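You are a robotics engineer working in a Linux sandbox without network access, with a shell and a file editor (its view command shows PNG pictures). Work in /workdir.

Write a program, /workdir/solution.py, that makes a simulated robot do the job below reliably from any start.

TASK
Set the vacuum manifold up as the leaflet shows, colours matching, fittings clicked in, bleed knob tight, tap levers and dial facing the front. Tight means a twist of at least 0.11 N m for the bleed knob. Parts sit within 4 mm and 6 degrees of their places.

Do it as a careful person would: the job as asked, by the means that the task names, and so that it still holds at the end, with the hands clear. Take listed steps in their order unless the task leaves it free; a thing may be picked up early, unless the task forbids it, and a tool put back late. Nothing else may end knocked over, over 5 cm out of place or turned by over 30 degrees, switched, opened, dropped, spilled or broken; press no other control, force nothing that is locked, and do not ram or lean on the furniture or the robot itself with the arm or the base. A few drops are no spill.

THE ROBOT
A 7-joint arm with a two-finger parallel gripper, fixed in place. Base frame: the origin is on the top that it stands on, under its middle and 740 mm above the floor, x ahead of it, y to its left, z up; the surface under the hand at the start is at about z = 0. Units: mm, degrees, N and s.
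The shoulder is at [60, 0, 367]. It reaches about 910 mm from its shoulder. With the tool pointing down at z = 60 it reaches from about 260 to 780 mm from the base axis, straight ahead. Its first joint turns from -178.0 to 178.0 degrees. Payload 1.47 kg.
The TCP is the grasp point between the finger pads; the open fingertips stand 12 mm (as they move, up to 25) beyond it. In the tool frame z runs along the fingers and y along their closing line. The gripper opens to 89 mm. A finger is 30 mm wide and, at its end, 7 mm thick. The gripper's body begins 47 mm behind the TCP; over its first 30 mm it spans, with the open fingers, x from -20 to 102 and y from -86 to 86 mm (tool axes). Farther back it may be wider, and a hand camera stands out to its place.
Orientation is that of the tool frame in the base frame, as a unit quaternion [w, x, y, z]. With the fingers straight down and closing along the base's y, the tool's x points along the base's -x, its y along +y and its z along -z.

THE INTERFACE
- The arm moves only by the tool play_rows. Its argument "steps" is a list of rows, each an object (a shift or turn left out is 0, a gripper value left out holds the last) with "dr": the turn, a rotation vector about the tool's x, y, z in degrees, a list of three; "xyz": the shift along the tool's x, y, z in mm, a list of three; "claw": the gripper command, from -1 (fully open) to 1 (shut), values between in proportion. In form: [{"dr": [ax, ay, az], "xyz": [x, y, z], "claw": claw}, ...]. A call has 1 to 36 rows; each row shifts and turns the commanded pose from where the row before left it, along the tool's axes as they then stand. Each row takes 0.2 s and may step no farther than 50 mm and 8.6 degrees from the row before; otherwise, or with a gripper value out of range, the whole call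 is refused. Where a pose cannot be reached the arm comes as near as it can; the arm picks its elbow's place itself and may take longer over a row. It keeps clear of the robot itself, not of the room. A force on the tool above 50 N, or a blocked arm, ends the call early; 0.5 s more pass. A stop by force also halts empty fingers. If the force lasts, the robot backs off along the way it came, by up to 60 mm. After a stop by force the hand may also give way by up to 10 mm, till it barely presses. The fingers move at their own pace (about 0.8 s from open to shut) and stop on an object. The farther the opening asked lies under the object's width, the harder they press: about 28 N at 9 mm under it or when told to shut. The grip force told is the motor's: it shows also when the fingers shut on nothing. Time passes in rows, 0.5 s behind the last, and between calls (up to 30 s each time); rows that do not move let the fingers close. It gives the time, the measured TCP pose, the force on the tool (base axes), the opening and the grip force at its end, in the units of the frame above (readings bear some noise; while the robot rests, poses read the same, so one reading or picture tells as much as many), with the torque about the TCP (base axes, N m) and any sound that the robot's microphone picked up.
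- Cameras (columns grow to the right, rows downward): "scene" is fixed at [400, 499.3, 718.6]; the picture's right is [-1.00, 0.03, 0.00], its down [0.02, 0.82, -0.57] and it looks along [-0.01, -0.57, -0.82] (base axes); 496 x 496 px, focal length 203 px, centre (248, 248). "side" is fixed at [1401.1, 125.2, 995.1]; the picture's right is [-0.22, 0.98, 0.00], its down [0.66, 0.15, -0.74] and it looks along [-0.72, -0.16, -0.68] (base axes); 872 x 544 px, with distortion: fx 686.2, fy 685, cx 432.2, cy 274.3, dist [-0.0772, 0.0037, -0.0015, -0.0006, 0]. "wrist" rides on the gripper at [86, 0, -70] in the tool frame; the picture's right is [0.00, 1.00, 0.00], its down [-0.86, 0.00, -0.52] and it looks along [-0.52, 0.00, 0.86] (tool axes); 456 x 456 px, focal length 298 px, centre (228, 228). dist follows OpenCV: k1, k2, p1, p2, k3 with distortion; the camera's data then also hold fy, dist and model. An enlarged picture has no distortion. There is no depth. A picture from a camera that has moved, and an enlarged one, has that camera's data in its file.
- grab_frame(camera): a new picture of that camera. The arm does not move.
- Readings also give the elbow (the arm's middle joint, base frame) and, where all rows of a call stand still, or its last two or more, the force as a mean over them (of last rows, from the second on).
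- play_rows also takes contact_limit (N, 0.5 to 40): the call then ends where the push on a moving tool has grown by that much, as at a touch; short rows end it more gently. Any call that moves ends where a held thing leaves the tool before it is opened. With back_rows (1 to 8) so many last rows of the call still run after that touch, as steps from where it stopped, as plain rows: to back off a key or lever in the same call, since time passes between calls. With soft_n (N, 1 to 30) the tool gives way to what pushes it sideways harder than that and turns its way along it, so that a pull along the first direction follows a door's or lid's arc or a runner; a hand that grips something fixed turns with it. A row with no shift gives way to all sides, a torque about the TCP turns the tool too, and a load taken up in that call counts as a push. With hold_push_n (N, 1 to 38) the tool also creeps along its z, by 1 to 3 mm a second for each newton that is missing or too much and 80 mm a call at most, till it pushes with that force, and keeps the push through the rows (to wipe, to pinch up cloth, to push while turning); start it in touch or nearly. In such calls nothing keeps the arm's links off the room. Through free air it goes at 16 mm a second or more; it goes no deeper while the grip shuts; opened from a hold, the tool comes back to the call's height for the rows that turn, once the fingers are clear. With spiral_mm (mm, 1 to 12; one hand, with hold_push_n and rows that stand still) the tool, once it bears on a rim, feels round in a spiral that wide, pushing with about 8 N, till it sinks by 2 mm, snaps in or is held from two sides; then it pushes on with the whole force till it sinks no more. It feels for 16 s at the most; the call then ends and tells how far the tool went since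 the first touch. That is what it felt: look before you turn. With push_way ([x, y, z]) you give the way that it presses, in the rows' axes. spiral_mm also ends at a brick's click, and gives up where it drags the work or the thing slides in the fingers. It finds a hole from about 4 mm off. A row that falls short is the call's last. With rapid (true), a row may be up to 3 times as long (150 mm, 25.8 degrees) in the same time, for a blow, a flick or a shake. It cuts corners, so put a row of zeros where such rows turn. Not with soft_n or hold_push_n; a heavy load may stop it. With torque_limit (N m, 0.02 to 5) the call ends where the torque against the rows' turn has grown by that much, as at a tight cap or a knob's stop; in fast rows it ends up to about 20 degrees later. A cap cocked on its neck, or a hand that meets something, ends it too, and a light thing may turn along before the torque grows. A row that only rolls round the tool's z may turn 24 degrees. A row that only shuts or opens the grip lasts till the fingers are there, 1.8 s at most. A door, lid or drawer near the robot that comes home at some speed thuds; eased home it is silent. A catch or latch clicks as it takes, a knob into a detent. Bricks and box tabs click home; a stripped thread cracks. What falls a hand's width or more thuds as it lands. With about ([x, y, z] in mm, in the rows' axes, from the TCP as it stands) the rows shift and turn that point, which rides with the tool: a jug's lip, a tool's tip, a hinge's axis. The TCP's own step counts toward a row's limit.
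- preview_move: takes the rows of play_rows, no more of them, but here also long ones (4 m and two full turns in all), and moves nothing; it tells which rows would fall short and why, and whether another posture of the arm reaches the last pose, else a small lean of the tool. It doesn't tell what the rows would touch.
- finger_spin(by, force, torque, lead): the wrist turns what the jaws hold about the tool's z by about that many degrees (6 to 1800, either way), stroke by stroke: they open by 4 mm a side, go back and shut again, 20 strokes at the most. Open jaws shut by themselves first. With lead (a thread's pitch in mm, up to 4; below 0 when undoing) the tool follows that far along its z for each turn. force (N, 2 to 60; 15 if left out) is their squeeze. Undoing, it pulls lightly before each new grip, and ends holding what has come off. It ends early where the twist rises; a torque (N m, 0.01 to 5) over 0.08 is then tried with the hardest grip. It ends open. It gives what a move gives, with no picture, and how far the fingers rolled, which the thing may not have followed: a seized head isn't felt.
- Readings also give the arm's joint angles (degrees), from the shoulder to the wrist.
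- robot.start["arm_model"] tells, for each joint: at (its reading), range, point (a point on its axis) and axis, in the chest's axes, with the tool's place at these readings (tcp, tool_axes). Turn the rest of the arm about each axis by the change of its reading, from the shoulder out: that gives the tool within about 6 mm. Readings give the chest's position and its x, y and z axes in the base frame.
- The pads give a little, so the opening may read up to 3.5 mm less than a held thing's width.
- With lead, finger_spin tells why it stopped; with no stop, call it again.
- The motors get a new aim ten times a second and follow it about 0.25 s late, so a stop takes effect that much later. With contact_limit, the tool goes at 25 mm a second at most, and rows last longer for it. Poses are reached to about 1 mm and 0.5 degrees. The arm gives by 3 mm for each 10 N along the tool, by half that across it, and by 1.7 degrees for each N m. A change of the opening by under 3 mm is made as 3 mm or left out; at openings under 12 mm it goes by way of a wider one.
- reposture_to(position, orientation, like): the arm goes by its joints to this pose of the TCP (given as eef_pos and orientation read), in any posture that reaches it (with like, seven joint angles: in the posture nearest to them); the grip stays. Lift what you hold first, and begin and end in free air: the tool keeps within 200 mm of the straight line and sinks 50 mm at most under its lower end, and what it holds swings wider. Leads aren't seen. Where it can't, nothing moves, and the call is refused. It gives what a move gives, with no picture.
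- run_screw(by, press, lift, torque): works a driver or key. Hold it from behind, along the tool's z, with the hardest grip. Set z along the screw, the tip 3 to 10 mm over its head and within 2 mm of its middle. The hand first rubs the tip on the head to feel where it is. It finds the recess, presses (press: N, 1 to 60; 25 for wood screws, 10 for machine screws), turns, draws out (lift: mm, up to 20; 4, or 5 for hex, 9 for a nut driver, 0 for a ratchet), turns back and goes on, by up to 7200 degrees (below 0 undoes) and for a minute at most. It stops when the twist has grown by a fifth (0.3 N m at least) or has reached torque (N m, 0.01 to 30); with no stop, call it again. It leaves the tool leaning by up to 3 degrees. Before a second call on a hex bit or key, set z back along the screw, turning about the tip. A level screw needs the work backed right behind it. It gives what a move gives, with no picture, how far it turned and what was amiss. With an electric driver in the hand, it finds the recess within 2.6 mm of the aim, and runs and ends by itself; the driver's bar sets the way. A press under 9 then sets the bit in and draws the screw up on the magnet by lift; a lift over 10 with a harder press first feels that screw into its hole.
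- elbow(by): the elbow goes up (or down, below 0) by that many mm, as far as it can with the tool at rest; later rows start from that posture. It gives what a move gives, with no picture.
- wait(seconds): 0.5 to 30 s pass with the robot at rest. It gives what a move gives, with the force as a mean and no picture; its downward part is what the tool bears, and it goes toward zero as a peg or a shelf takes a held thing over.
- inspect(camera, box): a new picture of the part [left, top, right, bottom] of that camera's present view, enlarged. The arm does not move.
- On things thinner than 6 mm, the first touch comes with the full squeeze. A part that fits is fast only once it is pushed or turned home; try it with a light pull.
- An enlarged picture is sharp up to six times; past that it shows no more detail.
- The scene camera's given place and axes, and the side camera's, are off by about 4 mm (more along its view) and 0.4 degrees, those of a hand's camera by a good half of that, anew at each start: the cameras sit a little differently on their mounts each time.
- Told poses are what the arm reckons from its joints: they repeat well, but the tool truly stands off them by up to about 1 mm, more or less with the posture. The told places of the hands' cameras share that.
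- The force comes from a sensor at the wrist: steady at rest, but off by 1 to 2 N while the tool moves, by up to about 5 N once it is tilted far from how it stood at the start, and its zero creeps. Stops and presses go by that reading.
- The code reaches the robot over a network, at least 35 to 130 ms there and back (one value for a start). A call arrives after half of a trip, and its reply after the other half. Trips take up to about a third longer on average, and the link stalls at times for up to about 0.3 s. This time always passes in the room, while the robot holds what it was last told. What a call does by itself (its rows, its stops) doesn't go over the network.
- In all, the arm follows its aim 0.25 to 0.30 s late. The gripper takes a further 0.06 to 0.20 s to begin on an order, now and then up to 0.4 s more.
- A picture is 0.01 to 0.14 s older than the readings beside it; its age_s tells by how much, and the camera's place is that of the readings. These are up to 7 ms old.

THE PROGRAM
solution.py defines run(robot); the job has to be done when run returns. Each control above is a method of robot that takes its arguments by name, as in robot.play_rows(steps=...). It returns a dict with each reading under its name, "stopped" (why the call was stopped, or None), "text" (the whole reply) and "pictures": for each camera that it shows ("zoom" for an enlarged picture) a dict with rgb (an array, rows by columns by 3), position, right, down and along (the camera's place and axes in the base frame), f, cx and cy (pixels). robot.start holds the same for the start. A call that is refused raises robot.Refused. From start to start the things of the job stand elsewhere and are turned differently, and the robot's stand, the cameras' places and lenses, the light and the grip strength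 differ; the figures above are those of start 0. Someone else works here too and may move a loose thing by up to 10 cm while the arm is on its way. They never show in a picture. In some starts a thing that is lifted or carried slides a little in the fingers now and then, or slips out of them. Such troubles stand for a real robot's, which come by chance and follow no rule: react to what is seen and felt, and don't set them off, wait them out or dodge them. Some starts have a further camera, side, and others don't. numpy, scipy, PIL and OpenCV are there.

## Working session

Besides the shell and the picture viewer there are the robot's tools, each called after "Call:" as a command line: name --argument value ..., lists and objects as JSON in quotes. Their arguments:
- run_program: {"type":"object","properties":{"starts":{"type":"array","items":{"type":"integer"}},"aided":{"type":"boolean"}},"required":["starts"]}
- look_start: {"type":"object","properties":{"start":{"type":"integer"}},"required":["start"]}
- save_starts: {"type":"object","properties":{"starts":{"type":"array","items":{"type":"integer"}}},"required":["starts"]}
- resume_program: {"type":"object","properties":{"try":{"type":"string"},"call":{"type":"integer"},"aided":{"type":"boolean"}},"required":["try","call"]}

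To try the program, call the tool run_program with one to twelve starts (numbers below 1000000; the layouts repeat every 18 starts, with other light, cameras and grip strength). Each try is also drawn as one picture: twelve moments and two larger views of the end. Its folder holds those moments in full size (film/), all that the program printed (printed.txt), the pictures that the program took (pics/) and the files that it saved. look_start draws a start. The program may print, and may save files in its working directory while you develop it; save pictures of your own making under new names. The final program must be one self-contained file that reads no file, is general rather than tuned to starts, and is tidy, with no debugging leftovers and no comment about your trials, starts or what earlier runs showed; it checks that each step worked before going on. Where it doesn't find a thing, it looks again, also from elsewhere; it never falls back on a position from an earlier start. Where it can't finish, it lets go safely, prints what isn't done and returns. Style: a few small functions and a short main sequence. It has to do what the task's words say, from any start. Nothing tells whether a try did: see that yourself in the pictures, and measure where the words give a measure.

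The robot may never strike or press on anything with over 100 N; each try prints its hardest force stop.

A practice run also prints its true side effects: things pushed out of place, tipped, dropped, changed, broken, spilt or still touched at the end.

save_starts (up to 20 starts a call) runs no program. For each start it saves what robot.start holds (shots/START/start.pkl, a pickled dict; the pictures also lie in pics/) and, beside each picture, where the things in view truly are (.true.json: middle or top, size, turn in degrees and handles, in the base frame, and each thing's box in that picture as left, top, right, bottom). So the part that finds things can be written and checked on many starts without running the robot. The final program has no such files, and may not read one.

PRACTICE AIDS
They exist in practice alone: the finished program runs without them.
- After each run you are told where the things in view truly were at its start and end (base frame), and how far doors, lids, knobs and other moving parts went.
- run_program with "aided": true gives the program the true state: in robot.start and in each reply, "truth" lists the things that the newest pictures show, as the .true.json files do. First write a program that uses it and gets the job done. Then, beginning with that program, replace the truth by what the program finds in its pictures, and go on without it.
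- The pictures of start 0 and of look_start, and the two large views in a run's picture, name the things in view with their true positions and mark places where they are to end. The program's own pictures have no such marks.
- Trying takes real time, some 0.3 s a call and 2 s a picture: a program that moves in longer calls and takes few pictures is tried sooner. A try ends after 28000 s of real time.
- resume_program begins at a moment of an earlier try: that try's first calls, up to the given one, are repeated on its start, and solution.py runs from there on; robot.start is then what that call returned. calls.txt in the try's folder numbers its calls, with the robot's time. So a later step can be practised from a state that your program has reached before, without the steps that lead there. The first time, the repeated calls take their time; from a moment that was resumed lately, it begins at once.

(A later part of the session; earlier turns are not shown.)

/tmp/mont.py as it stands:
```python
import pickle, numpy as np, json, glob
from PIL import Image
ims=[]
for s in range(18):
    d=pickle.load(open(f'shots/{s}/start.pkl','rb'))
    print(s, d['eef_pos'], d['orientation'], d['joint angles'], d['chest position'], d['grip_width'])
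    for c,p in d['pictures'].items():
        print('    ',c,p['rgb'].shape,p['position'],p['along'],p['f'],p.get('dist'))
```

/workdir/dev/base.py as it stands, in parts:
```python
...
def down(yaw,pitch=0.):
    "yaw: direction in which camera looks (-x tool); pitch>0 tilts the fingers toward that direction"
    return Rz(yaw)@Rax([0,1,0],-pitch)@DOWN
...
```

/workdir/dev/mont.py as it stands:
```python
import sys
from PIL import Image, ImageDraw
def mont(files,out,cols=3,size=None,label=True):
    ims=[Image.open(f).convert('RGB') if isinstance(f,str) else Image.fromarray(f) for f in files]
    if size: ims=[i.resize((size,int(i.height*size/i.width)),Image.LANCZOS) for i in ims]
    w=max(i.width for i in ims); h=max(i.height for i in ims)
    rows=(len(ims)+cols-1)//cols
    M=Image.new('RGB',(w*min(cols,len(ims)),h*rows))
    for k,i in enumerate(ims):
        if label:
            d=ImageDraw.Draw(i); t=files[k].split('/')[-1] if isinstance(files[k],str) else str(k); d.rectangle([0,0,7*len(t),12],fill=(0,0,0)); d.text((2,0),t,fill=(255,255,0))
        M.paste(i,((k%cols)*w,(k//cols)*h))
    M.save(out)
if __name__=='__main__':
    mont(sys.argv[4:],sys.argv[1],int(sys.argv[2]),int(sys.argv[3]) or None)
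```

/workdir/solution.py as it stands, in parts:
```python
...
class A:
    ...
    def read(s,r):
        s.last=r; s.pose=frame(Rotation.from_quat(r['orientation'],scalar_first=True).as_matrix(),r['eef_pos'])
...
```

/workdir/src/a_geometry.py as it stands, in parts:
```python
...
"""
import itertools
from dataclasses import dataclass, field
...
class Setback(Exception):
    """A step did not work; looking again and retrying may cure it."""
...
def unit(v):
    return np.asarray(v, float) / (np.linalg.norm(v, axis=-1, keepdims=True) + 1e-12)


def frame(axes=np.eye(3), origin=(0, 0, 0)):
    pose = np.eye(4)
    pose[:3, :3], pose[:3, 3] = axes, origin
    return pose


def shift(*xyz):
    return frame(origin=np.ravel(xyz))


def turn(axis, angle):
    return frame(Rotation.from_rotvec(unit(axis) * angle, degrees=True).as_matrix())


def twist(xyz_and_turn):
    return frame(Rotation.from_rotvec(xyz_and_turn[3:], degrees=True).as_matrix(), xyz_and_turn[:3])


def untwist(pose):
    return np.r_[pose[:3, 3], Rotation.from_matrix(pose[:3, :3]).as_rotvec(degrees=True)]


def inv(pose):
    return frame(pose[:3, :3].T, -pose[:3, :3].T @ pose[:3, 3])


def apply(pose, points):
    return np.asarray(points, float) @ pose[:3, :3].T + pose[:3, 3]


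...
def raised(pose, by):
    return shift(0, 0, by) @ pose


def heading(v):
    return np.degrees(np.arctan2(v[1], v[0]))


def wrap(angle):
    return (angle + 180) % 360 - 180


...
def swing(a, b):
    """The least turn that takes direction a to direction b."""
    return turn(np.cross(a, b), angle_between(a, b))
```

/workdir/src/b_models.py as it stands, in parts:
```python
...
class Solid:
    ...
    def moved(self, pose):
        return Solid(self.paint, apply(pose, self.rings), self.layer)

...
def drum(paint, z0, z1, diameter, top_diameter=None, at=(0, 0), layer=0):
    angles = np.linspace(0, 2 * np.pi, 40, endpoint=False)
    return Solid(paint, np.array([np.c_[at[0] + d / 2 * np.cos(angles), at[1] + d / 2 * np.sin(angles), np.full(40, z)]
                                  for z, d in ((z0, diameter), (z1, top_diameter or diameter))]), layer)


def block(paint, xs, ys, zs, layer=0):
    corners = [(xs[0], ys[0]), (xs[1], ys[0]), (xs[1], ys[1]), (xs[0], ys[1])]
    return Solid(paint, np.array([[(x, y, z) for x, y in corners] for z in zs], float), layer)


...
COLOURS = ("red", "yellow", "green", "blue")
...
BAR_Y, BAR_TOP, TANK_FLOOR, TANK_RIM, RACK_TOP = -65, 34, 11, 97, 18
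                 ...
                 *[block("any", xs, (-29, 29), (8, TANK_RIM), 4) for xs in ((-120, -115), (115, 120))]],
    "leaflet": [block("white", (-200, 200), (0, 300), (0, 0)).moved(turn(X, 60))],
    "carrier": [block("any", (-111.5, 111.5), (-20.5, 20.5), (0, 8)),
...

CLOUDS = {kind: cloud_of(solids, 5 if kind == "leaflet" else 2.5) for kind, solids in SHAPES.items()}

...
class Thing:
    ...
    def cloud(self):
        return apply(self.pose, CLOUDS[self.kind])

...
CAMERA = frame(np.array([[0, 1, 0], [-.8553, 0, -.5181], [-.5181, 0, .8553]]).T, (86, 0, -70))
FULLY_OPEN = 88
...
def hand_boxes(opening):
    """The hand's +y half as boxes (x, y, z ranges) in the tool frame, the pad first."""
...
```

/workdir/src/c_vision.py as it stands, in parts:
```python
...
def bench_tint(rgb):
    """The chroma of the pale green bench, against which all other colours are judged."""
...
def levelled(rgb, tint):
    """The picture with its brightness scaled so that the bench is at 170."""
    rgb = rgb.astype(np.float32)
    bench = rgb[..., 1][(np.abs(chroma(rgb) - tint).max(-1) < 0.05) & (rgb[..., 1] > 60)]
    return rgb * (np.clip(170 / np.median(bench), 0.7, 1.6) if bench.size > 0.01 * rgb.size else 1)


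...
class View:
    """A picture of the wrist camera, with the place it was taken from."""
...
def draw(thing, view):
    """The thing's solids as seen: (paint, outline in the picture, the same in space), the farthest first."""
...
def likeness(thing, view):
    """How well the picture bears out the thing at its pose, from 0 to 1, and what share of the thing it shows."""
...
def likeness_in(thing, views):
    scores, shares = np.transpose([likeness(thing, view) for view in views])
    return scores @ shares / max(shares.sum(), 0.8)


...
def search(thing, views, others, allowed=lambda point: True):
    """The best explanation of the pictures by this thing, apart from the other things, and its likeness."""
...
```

View /tmp/m.png

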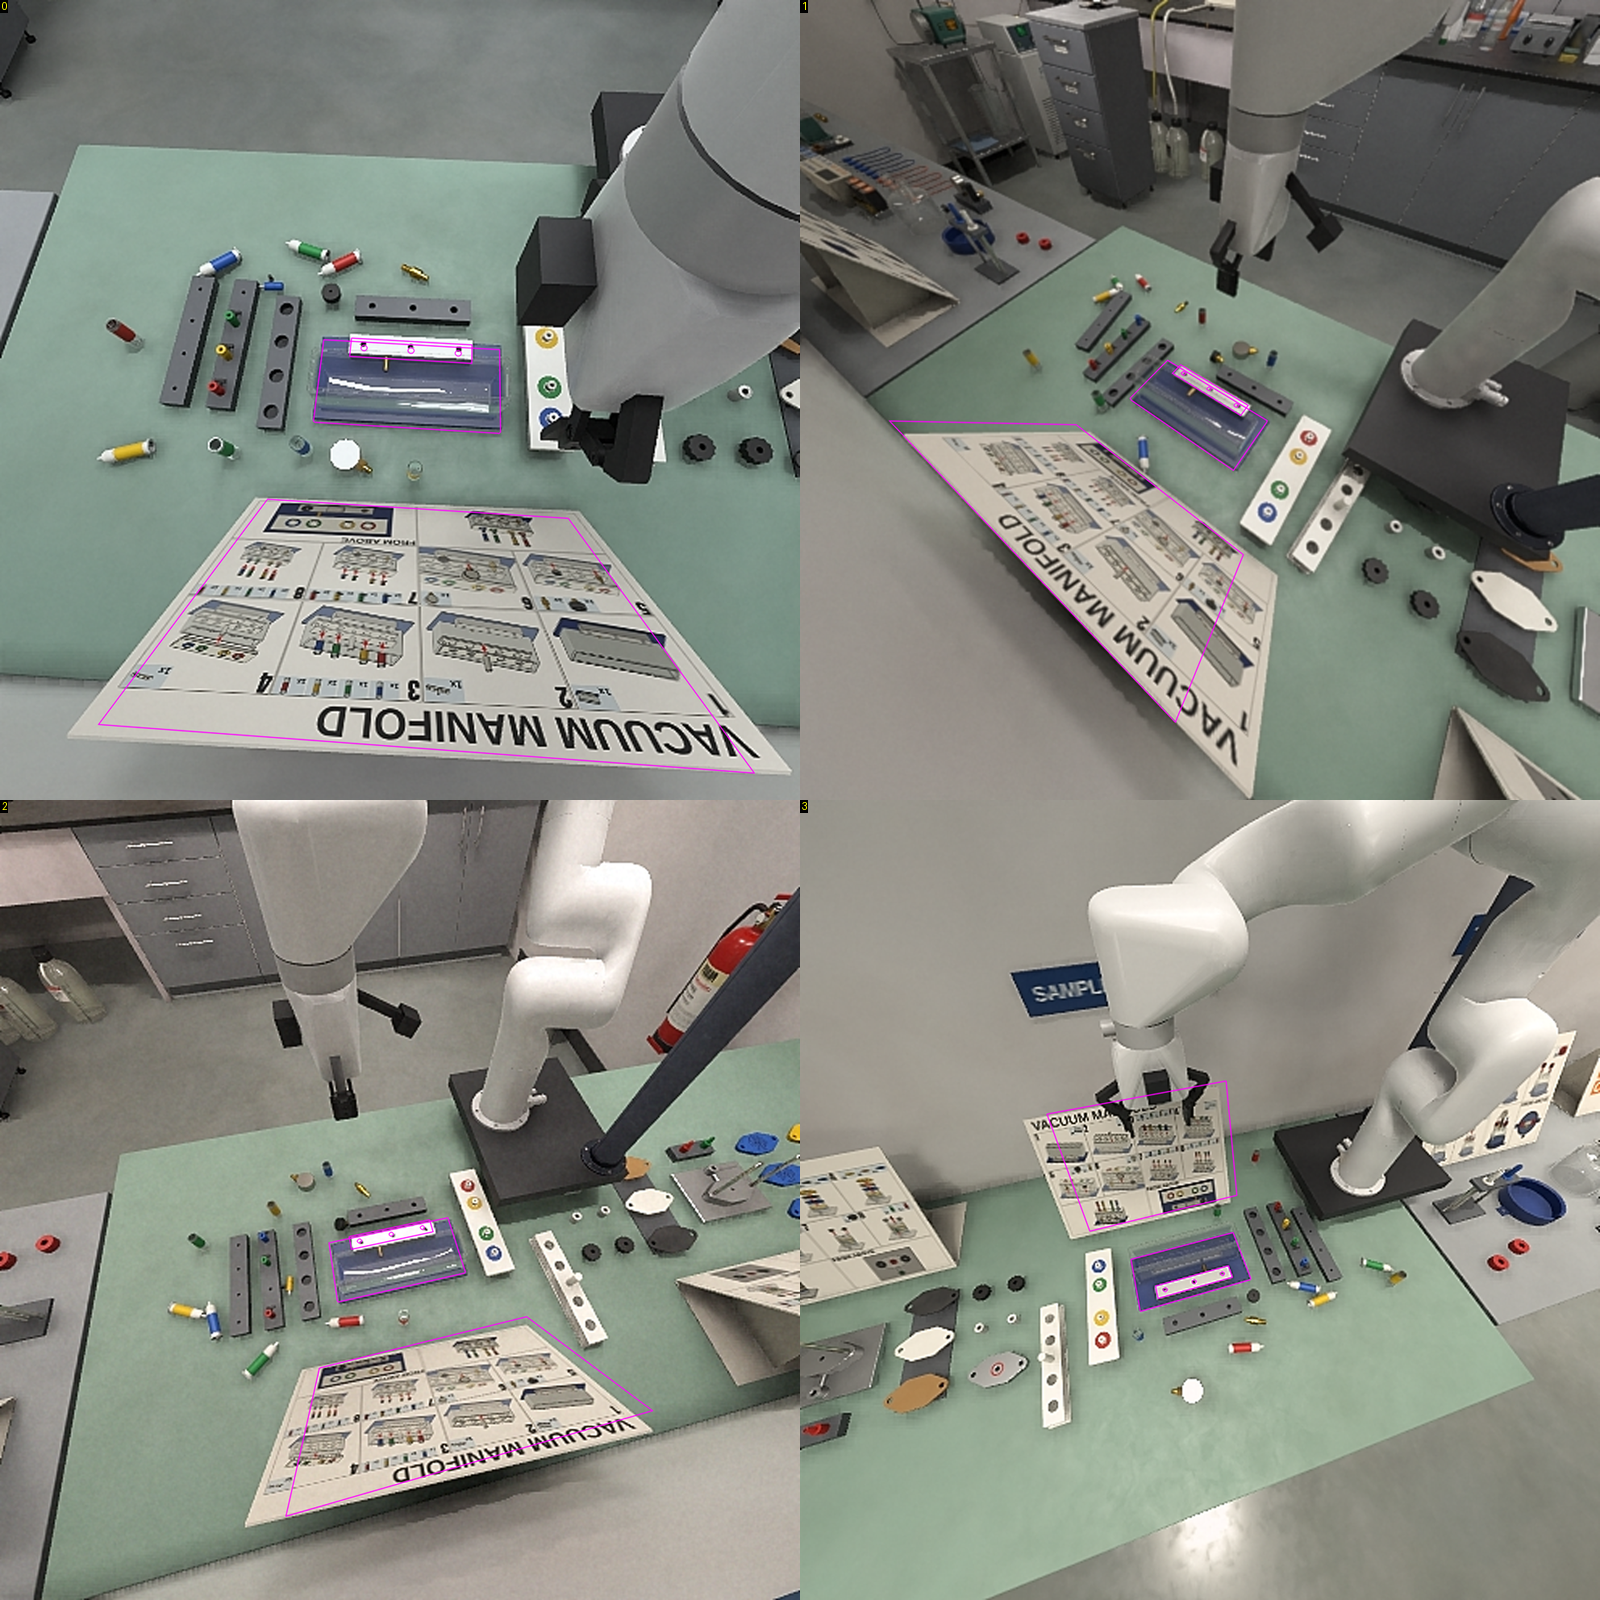

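```bash
cd /workdir && python3 - <<'E'
import re
s=open('src/b_models.py').read()
s=s.replace('''"leaflet": [block("white", (-200, 200), (0, 300), (0, 0)).moved(turn(X, 60))],''',
'''"leaflet": [block("white", (-220, 220), (0, 310), (0, 0)).moved(turn(X, 60))],
    "stand": [block("any", (-125, 140), (-125, 215), (70, 100)), block("any", (-110, 125), (-110, 200), (0, 70)),
              drum("any", 100, 300, 130, at=(60, 0)), drum("any", 100, 1000, 70, at=(-100, 170))],''')
s=s.replace('''5 if kind == "leaflet" else 2.5''','''7 if kind in ("leaflet", "stand") else 2.5''')
open('src/b_models.py','w').write(s)
E
cat > src/d_arm.py <<'E'

# ---------------------------------------------------------------- the arm

class Arm:
    """The robot's controls in terms of poses, its latest readings, and its kinematics."""

    def __init__(self, robot):
        self.robot = robot
        model = robot.start["arm_model"]
        chest = frame(np.transpose(robot.start["chest axes"]), robot.start["chest position"])
        self.limits, self.rest = np.array(model["range"]), np.array(model["at"])
        self.points, self.axes = apply(chest, model["point"]), unit(model["axis"]) @ chest[:3, :3].T
        self.rest_tool = chest @ frame(np.transpose(model["tool_axes"]), model["tcp"])
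        self.shoulder = self.points[1]
        self.note(robot.start)

    def note(self, reply):
        self.pose = frame(Rotation.from_quat(np.roll(reply["orientation"], -1)).as_matrix(), reply["eef_pos"])
        self.joints, self.width = np.array(reply["joint angles"]), reply["grip_width"]
        self.force, self.moment = np.array(reply["contact_force"]), np.array(reply["moment"])
        self.stopped, self.text = reply["stopped"], reply["text"]

    def call(self, control, **arguments):
        try:
            self.note(getattr(self.robot, control)(**arguments))
        except self.robot.Refused as refusal:
            raise Setback(f"{control} was refused: {refusal}") from None

    def reckon(self, joints):
        """The tool's pose, and a point on each joint's axis and its direction, at these joint angles."""
        turns = Rotation.from_rotvec(self.axes * (joints - self.rest)[:, None], degrees=True).as_matrix()
        motion, points, axes = np.eye(4), [], []
        for point, axis, turned in zip(self.points, self.axes, turns):
            points.append(apply(motion, point))
            axes.append(motion[:3, :3] @ axis)
            motion = motion @ frame(turned, point - turned @ point)
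        return motion @ self.rest_tool, np.array(points), np.array(axes)

    def posture(self, pose, near=None):
        """Joint angles, elbow up, that reach the pose with some travel to spare; None if there are none."""
        out = apply(pose, (0, 0, -245)) - self.shoulder
        if np.linalg.norm(out) > 720:
            return None
        if near is None:
            level = swing(pose[:3, 2], -Z) @ pose
            near = (heading(out), 20, 0, 90, 0, 70, wrap(heading(out) - heading(level[:3, 0])))
        joints = np.array(near, float)
        for _ in range(40):
            tool, points, axes = self.reckon(joints)
            miss = np.r_[pose[:3, 3] - tool[:3, 3], 4 * untwist(pose @ inv(tool))[3:]]
            slopes = np.c_[np.radians(np.cross(axes, tool[:3, 3] - points)), 4 * axes].T
            pull = -joints * (0, 0, 0.5, 0, 0.1, 0, 0)
            step = pull + slopes.T @ np.linalg.solve(slopes @ slopes.T + 1e-3 * np.eye(6), miss - slopes @ pull)
            joints += step / max(1, np.abs(step).max() / 20)
            if np.abs(step).max() < 0.3 and np.abs(miss).max() < 0.5:
                within = (joints > self.limits[:, 0] + 12) & (joints < self.limits[:, 1] - 12)
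                return joints if within.all() and joints[3] > 20 else None
        return None

    def rows(self, goal, pace):
        change = untwist(inv(self.pose) @ goal)
        count = int(max(np.linalg.norm(change[:3]) / pace, np.linalg.norm(change[3:]) / 8)) + 1
        return [{"xyz": (change[:3] @ twist(change * i / count)[:3, :3] / count).tolist(),
                 "dr": (change[3:] / count).tolist()} for i in range(count)]

    def slide(self, goal, pace=30, **options):
        """Goes straight to a pose, by so many mm a row. Tells whether it got there without being stopped."""
        rows = self.rows(goal, pace)
        for first in range(0, len(rows), 36):
            self.call("play_rows", steps=rows[first:first + 36], **options)
            if self.stopped:
                return False
        return np.linalg.norm(self.pose[:3, 3] - goal[:3, 3]) < 12

    def move(self, goal, pace=30, **options):
        if not self.slide(goal, pace, **options):
            raise Setback(f"the hand was held up ({self.stopped})")

    def sweep(self, joints):
        """Goes evenly in all joints to a posture."""
        for between in np.linspace(self.joints, joints, int(np.abs(joints - self.joints).max() / 50) + 2)[1:]:
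            pose = self.reckon(between)[0]
            self.call("reposture_to", position=pose[:3, 3].tolist(), like=between.tolist(),
                      orientation=np.roll(Rotation.from_matrix(pose[:3, :3]).as_quat(), 1).tolist())
            if self.stopped:
                raise Setback(f"the arm was held up ({self.stopped})")

    def open_to(self, width):
        self.call("play_rows", steps=[{"claw": float(np.clip((44.6 - width) / 45, -1, 1))}])
E
cat > src/e_room.py <<'E'

# ---------------------------------------------------------------- keeping clear

CORNERS = np.array(list(itertools.product((0, 1), repeat=3)))


def hand_floor(pose, opening):
    """The height of the hand's lowest point."""
    corners = hand_boxes(opening)[:, np.arange(3), CORNERS].reshape(-1, 3)
    return pose[2, 3] + (corners[:, [0, 2]] @ pose[2, [0, 2]] - np.abs(corners[:, 1] * pose[2, 1])).min()


def hand_gap(pose, opening, points):
    """The least distance between the hand and the points, up to 20 mm; below 0 where they are inside it."""
    local = (points - pose[:3, 3]) @ pose[:3, :3]
    local[:, 1] = np.abs(local[:, 1])
    local = local[(local[:, 2] < 45) & (local[:, 1] < 110) & (np.abs(local[:, 0] - 27) < 105)]
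    gap = 20.0
    for box in hand_boxes(opening):
        beyond = np.maximum(box[:, 0] - local, local - box[:, 1])
        beyond = beyond[beyond.max(1) < gap]
        gap = (np.linalg.norm(np.maximum(beyond, 0), axis=1) + np.minimum(beyond.max(1), 0)).min(initial=gap)
    return gap


class Room:
    """The obstacles around the hand, as points."""

    def __init__(self, arm, things, clutter=()):
        self.arm, self.clutter = arm, clutter
        self.points = np.concatenate([thing.cloud() for thing in things] + list(clutter))
        self.tree = cKDTree(self.points)
        self.nearby = {}

    def around(self, pose):
        cell = tuple(np.round(apply(pose, (0, 0, -120)) / 40))
        if cell not in self.nearby:
            self.nearby[cell] = self.points[np.linalg.norm(self.points - 40 * np.array(cell), axis=1) < 240]
        return self.nearby[cell]

    def gap(self, pose, opening, least=0, rises=(0,)):
        """The hand's least gap at a pose and at some heights above it."""
        gap = 20
        for rise in rises:
            if gap >= least:
                gap = min(gap, hand_gap(raised(pose, rise), opening, self.around(raised(pose, rise))))
        return gap

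    def distance(self, points, most):
        return min(self.tree.query(points, distance_upper_bound=most)[0].min(), most)

    def arm_fits(self, joints):
        _, points, _ = self.arm.reckon(joints)
        links = np.r_[np.linspace(points[1], points[3], 5)[2:], np.linspace(points[3], points[4], 7), points[6:]]
        return self.distance(links, 80) >= 80 and links[:, 2].min() > 80

    def posture(self, pose, near=None):
        joints = self.arm.posture(pose, near)
        return joints if joints is not None and self.arm_fits(joints) else None

    def passes(self, joints, opening, load):
        """Whether the arm, with the load's points in its hand, is well clear of everything on the bench."""
        pose = self.arm.reckon(joints)[0]
        carried = apply(pose, load)
        return (min(hand_floor(pose, opening), carried[:, 2].min()) > 84 and self.gap(pose, opening) > 12
                and self.distance(carried, 12) >= 12 and self.arm_fits(joints))

    def route(self, goal, opening, load):
        """The lowest way up, across and down to a pose: the pose to rise to, and the posture to go down from."""
        last = self.arm.posture(goal)
        for height in (100, 130, 160, 200, 250, 300, 360, 420) if last is not None else ():
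            up, over = (raised(pose, max(0, height - pose[2, 3])) for pose in (self.arm.pose, goal))
            first, last_over = self.arm.posture(up, self.arm.joints), self.arm.posture(over, last)
            if last_over is not None and (first is not None or height <= self.arm.pose[2, 3]):
                first = self.arm.joints if first is None or height <= self.arm.pose[2, 3] else first
                way = np.linspace(first, last_over, int(np.abs(last_over - first).max() / 3) + 2)
                if all(self.passes(joints, opening, load) for joints in way):
                    return up, last_over
        raise Setback("there is no clear way to go")
E
cat > src/f_station.py <<'E'

# ---------------------------------------------------------------- the station as seen

FRAME = 456
SURE = 0.5


class Station:
    """The arm, its camera, what is known of the things, and the part that the hand holds."""

    def __init__(self, robot):
        self.arm = Arm(robot)
        self.lens, self.tint = CAMERA.copy(), None
        self.focal = robot.start["pictures"]["wrist"]["f"]
        self.manifold, self.leaflet = Thing("manifold"), Thing("leaflet")
        self.parts = [Thing("carrier"), *(Thing("vial", c) for c in COLOURS), Thing("lid"), Thing("knob"),
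                      Thing("nipple"), Thing("gauge"), *(Thing(k, c) for k in ("tap", "cartridge") for c in COLOURS)]
        self.things = [Thing("stand", pose=np.eye(4)), self.manifold, self.leaflet, *self.parts]
        self.held, self.grasp = None, None

    def part(self, kind, colour=""):
        return next(part for part in self.parts if part.kind == kind and part.colour in ("", colour))

    def known(self, *without):
        return [thing for thing in self.things if thing.pose is not None and thing not in (*without, self.held)]

    def room(self, *without, clutter=()):
        return Room(self.arm, self.known(*without), clutter)

    def travel(self, goal):
        """Takes the hand to a pose, over everything and then straight down."""
        load = apply(inv(self.grasp), CLOUDS[self.held.kind][::5]) if self.held else np.zeros((1, 3))
        up, over = self.room().route(goal, self.arm.width, load)
        if up[2, 3] > self.arm.pose[2, 3] + 1:
            self.arm.move(up)
        self.arm.sweep(over)
        if self.arm.pose[2, 3] > goal[2, 3] + 3:
            self.arm.move(goal)

    def photograph(self, *boxes):
        """One view from an enlarged picture of a box, or from those of the four quarters of the frame."""
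        shots = [self.arm.robot.inspect(camera="wrist", box=[int(b) for b in box])["pictures"]["zoom"] for box in boxes]
        if self.tint is None:
            self.tint = bench_tint(shots[0]["rgb"])
        tint = np.array((-0.12, -0.15)) if self.tint is None else self.tint
        tiles = [levelled(shot["rgb"], tint) for shot in shots]
        rgb = tiles[0] if len(tiles) == 1 else np.vstack([np.hstack(tiles[:2]), np.hstack(tiles[2:])])
        shot = shots[0]
        tool = frame(np.transpose([shot["right"], shot["down"], shot["along"]]), shot["position"]) @ inv(CAMERA)
        return View(rgb, shot["f"], (shot["cx"], shot["cy"]), tool, self.lens, self.arm.width, tint)

    def wide_view(self):
        half = FRAME // 2
        return self.photograph(*[(x, y, x + half, y + half) for y in (0, half) for x in (0, half)])

    def close_view(self, points, margin=10):
        """A view enlarged so that it just shows these points and so many mm around them."""
        local = apply(inv(self.arm.pose @ self.lens), np.reshape(points, (-1, 3)))
        pixels = np.clip(FRAME / 2 + self.focal * local[:, :2] / np.maximum(local[:, 2:], 20), 0, FRAME)
        size = int(np.clip(np.ptp(pixels, axis=0).max() + 2 * margin * self.focal / local[:, 2].mean(), 76, FRAME))
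        corner = np.clip((pixels.min(0) + pixels.max(0) - size) / 2, 0, FRAME - size).astype(int)
        return self.photograph((*corner, *(corner + size)))

    def aim_camera(self, point, distance, slant=0, toward=0, yaws=range(0, 360, 30)):
        """Points the camera at a point, from above or slanted toward a heading, by the shortest move."""
        room, options = self.room(), []
        for yaw in yaws:
            camera = (shift(point) @ turn(turn(Z, toward)[:3, 1], slant) @ turn(Z, yaw) @ turn(X, 180)
                      @ shift(0, 0, -distance) @ turn(X, -8))
            pose = camera @ inv(self.lens)
            joints = room.posture(pose)
            if joints is not None and room.passes(joints, self.arm.width, np.zeros((1, 3))):
                options.append((np.abs(joints - self.arm.joints) @ (1, 1, 1, 1, 1, 1, 0.4) + abs(joints[4]), pose))
        for _, pose in sorted(options, key=lambda option: option[0]):
            with suppress(Setback):
                self.travel(pose)
                return True
        return False

    def find_manifold(self):
        self.arm.open_to(FULLY_OPEN)
        start = heading(self.arm.pose[:3, 3] - self.arm.shoulder)
        for offset, radius in itertools.product((0, 45, -45, 90, -90), (480, 600)):
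            spot = self.arm.shoulder * (1, 1, 0) + radius * turn(Z, start + offset)[:3, 0]
            if self.aim_camera(spot, 600, yaws=[start + offset - 90]):
                found, score = search(self.manifold, [self.wide_view()], [])
                if score > SURE:
                    self.manifold.pose = found.pose
                    self.leaflet.pose = found.pose @ shift(-20, 147, 0)
                    return
        raise Setback("the manifold is nowhere to be seen")

    def calibrate(self):
        """Fits the camera's place on the hand, the manifold and the leaflet to pictures from several sides."""
        bar = apply(self.manifold.pose, (0, BAR_Y, BAR_TOP))
        front = heading(-self.manifold.pose[:3, 1])
        out = heading(bar - self.arm.shoulder) - 90
        views = []
        for yaw, distance, slant in ((0, 420, 0), (-130, 230, 10), (-60, 330, 15), (50, 230, 10), (130, 330, 15)):
            if self.aim_camera(bar, distance, slant, front, [out + yaw]):
                views.append(self.close_view(apply(self.manifold.pose, [(-130, -86, 0), (130, -86, 0)]), 25))
        lens = self.lens.copy()
        found = fit(self.manifold, views, reaches=(8, 5, 3, 2, 1.5, 1, 1), lens=lens)
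        if len(views) < 3 or likeness_in(found, views) < SURE:
            raise Setback("the manifold is not where it seemed to be")
        self.manifold.pose, self.lens = found.pose, lens
        return views
E
sed -i 's/^import itertools/import itertools\nfrom contextlib import suppress/; /least_squares/d' src/a_geometry.py
cat > dev/build.sh <<'E'
#!/bin/bash
# usage: build.sh [extra dev files...]
cd /workdir; python3 - "$@" <<'P'
import sys,glob
fs=sorted(glob.glob('src/*.py'))+sys.argv[1:]
open('solution.py','w').write('\n\n\n'.join(open(f).read().strip('\n') for f in fs)+'\n')
P
python3 -c "import ast;ast.parse(open('/workdir/solution.py').read())" && wc -l solution.py
E
chmod +x dev/build.sh
cat > dev/hooks.py <<'E'
import pickle, time
np.set_printoptions(precision=2, suppress=True, linewidth=200)
def overlay(view,things,k=1):
    im=cv2.resize(np.clip(view.rgb,0,255).astype(np.uint8),None,fx=k,fy=k,interpolation=cv2.INTER_CUBIC)
    for t in things:
        if t is None or t.pose is None: continue
        for paint,o,_ in draw(t,view):
            if paint!='any': cv2.polylines(im,[np.int32(np.clip((o+.5)*k-.5,-9000,9000)*16)],True,(255,0,255),1,cv2.LINE_AA,4)
    return im
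N=[0]
def show(name,view,things):
    N[0]+=1; cv2.imwrite(f'v{N[0]:03d}_{name}.jpg'.replace(' ','_'),overlay(view,things)[...,::-1])
def pack(v): return (np.clip(v.rgb,0,255).astype(np.uint8),v.f,v.centre+.5,v.tool,v.opening)
E
cat > /tmp/x.py <<'E'
def run(robot):
    s=Station(robot); t0=time.time()
    _c=s.arm.call
    def call(c,**k):
        t=time.time(); _c(c,**k)
        if c=='reposture_to': print(c,'like',np.round(k['like']),'got',s.arm.joints.round(),'err',s.arm.pose[:3,3]-k['position'],s.arm.text[:12].split('\n')[0],round(time.time()-t,1))
    s.arm.call=call
    s.find_manifold(); print('M',untwist(s.manifold.pose),time.time()-t0)
    views=s.calibrate(); print('M',untwist(s.manifold.pose),'lens',untwist(inv(CAMERA)@s.lens),len(views),time.time()-t0)
    print('tool vs cam',untwist(inv(s.arm.pose)@views[-1].tool)); print(s.arm.text)
    for v in views:
        m=fit(s.manifold,[v],reaches=(2,1,1)); print('single',untwist(inv(s.manifold.pose)@m.pose),likeness(m,v)); show('cal',v,[s.manifold])
    out=[]
    for x,y in ((-250,-40),(-30,-170),(190,-170),(370,-40),(200,60),(-20,60)):
        ok=s.aim_camera(apply(s.manifold.pose,(x,y,0)),430); print('aim',ok)
        if ok: out.append(pack(s.wide_view()))
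    pickle.dump(dict(views=out,M=s.manifold.pose,lens=s.lens,tint=s.tint),open('survey.pkl','wb')); print(time.time()-t0)
E
dev/build.sh dev/hooks.py /tmp/x.py
python3 - <<'E'
import json,numpy as np
exec(open('/workdir/src/a_geometry.py').read())
T=json.load(open('/workdir/dev/truth.json'))
S=[([500.0, -227.0], 180.0), ([415.0, -61.0], -41.0), ([398,333], 0), ([402,282], 0), ([403.0, 312.0], 3.0), ([548.0, -100.0], -43.0), ([509.0, -55.0], -44.0), ([508.0, -133.0], -46.0), ([499.0, 197.0], -135.0), ([375.0, 255.0], 0.0), ([413.0, 271.0], 0.0), ([352,282], 0), ([509.0, -65.0], -43.0), ([457.0, -46.0], -43.0), ([114,-449], 90), ([356.0, 339.0], -2.0), ([422.0, 227.0], -3.0), ([300.0, 312.0], 1.0)]
K={}
for s in range(18):
    M=shift(*S[s][0],0)@turn(Z,S[s][1])
    for n,t in T[str(s)].items(): K.setdefault(n.split()[-1],[]).append(apply(inv(M),t['centre']))
for k,v in K.items(): v=np.array(v); print(k,len(v),v.min(0).round(),v.max(0).round())
E
```

```text
850 solution.py
carrier 18 [-318. -146.   38.] [-270.  150.   38.]
lid 18 [-222.  -75.   22.] [-178.   66.   22.]
vial 72 [-174. -275.   30.] [449. 230.  30.]
tap 72 [ 220. -171.    7.] [271.  56.  28.]
cartridge 72 [-134. -281.    8.] [427. 205.  15.]
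nipple 18 [-139. -267.    8.] [210. 196.   8.]
gauge 18 [-134. -282.   11.] [234. 111.  11.]
```

Call:
run_program --starts '[0]'

```text
start 0: the program ran to its end; ended at 53 s after 61 calls; force stops 0; side effects: none; picture: runs/009_start0/film.png
truly, at the start (base frame, mm): vial carrier middle [770.0, -81.0, 38.0], turned -94.0 degrees; manifold lid middle [678.0, -222.0, 22.0], turned -88.0 degrees; red vial middle [441.0, -41.0, 30.0], turned -175.0 degrees; yellow vial middle [477.0, 23.0, 30.0], turned -148.0 degrees; green vial middle [98.0, -160.0, 30.0], turned 165.0 degrees; blue vial middle [317.0, -25.0, 30.0], turned -172.0 degrees; red tap middle [263.0, -267.0, 28.0], turned 180.0 degrees; red cartridge middle [378.0, -349.0, 9.0], turned 39.0 degrees; yellow tap middle [263.0, -215.0, 28.0], turned 180.0 degrees; yellow cartridge middle [191.0, -353.0, 9.0], turned 19.0 degrees; green tap middle [263.0, -163.0, 28.0], turned 180.0 degrees; green cartridge middle [134.0, -255.0, 9.0], turned -128.0 degrees; blue tap middle [264.0, -111.0, 28.0], turned 180.0 degrees; blue cartridge middle [197.0, -53.0, 9.0], turned 124.0 degrees; brass hose nipple middle [481.0, -308.0, 8.0], turned 115.0 degrees; small dial gauge middle [347.0, 54.0, 11.0], turned 104.0 degrees
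truly, at the end (base frame, mm): vial carrier middle [770.0, -81.0, 38.0], turned -94.0 degrees; manifold lid middle [678.0, -222.0, 22.0], turned -88.0 degrees; red vial middle [441.0, -41.0, 30.0], turned -175.0 degrees; yellow vial middle [477.0, 23.0, 30.0], turned -148.0 degrees; green vial middle [98.0, -160.0, 30.0], turned 165.0 degrees; blue vial middle [317.0, -25.0, 30.0], turned -172.0 degrees; red tap middle [263.0, -267.0, 28.0], turned 180.0 degrees; red cartridge middle [378.0, -349.0, 9.0], turned 39.0 degrees; yellow tap middle [263.0, -215.0, 28.0], turned 180.0 degrees; yellow cartridge middle [191.0, -353.0, 9.0], turned 19.0 degrees; green tap middle [263.0, -163.0, 28.0], turned 180.0 degrees; green cartridge middle [134.0, -255.0, 9.0], turned -128.0 degrees; blue tap middle [264.0, -111.0, 28.0], turned 180.0 degrees; blue cartridge middle [197.0, -53.0, 9.0], turned 124.0 degrees; brass hose nipple middle [481.0, -308.0, 8.0], turned 115.0 degrees; small dial gauge middle [347.0, 54.0, 11.0], turned 104.0 degrees
-0.26  0.02 -0.01 -0.05]
t: 29.6
eef_pos: [516.0, -156.7, 270.2]
orientation: [-0.086, 0.587, 0.805, 0.012]
contact_force: [0.3, -0.1, -0.3]
moment: [0.01, 0.05, 0.01]
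grip_width: 88.8
grasp_force: 0.0
joint angles: [-19.9, 12.5, -0.9, 109.5, 4.6, 67.2, -130.8]
elbow: [168.0, -40.0, 641.9]
chest position: [-0.1, 0.0, 367.0]
chest axes: [[1.0, 0.0, 0.0], [0.0, 1.0, 0.0], [0.0, 0.0, 1.0]]
single [ 0.02  0.16  0.   -0.   -0.    0.03] (np.float64(0.8337698133503242), np.float64(0.8910256410256411))
single [ 0.14 -0.05  0.01  0.    0.   -0.04] (np.float64(0.898718164839709), np.float64(0.875))
single [-0.4  -0.38  0.    0.   -0.   -0.15] (np.float64(0.878219573316497), np.float64(0.93125))
single [-0.12 -0.04  0.    0.   -0.   -0.12] (np.float64(0.9096776887709768), np.float64(0.875))
single [ 0.39  0.2   0.    0.    0.   -0.14] (np.float64(0.8978775031852337), np.float64(0.93125))
reposture_to like [-20.  16.  -0. 104.   6.  59. -95.] got [-20.  16.   0. 104.   6.  59. -95.] err [0.27 0.46 0.35] t: 32.1 1.2
reposture_to like [-20.  20.   1.  99.   8.  50. -60.] got [-20.  20.   1.  99.   8.  50. -60.] err [ 0.23  0.09 -0.39] t: 33.7 0.8
reposture_to like [-20.  23.   2.  94.  10.  41. -24.] got [-20.  23.   1.  94.  10.  41. -24.] err [0.67 0.56 0.08] t: 35.2 1.0
aim True
reposture_to like [-20.  23.   1.  92.  12.  57. -64.] got [-21.  22.   2.  92.  11.  57. -63.] err [0.2  0.   0.38] t: 37.8 1.0
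reposture_to like [ -20.   22.    1.   90.   13.   73. -103.] got [ -21.   22.    2.   90.   13.   73. -102.] err [0.11 0.3  0.81] t: 39.4 0.9
reposture_to like [ -20.   21.    1.   88.   15.   89. -142.] got [ -21.   21.    2.   88.   14.   88. -142.] err [-0.32  0.07  0.13] t: 41.0 1.0
aim True
reposture_to like [ -31.  -17.    0.  133.   12.   85. -153.] got [ -26.  -17.   -4.  133.   11.   85. -152.] err [-0.62  0.08 -0.06] t: 43.8 1.0
aim True
reposture_to like [ -58.  -23.   -2.  137.   11.   86. -153.] got [ -59.  -23.   -2.  137.   11.   86. -153.] err [-0.32  0.09 -0.1 ] t: 46.1 0.8
reposture_to like [ -90.  -29.   -0.  142.   11.   87. -153.] got [ -86.  -29.   -4.  142.   10.   87. -151.] err [-0.21  0.08 -0.38] t: 47.5 0.8
aim True
reposture_to like [ -62.    7.    1.  107.   11.   87. -154.] got [ -68.    7.    7.  107.   10.   87. -153.] err [ 1.36 -0.01 -0.61] t: 49.9 0.9
aim True
reposture_to like [ -48.   20.    2.   92.   22.   76. -113.] got [ -50.   20.    4.   92.   22.   76. -113.] err [-0.2  -0.05 -0.53] t: 52.4 0.9
aim True
39.10830855369568
```

```bash
cd /workdir && grep -v ^reposture runs/009_start0/printed.txt | head -5; python3 dev/mont.py /tmp/m.png 3 456 runs/009_start0/v0*
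```

```text
M [ 499.86 -234.94    0.      0.      0.    179.96] 4.6667821407318115
M [ 500.56 -232.06   -0.      0.     -0.02 -179.89] lens [-0.32 -0.33 -1.13  0.01 -0.14 -0.16] 5 19.123258590698242
tool vs cam [-0.05  0.07 -0.26  0.02 -0.01 -0.05]
t: 29.6
eef_pos: [516.0, -156.7, 270.2]
```

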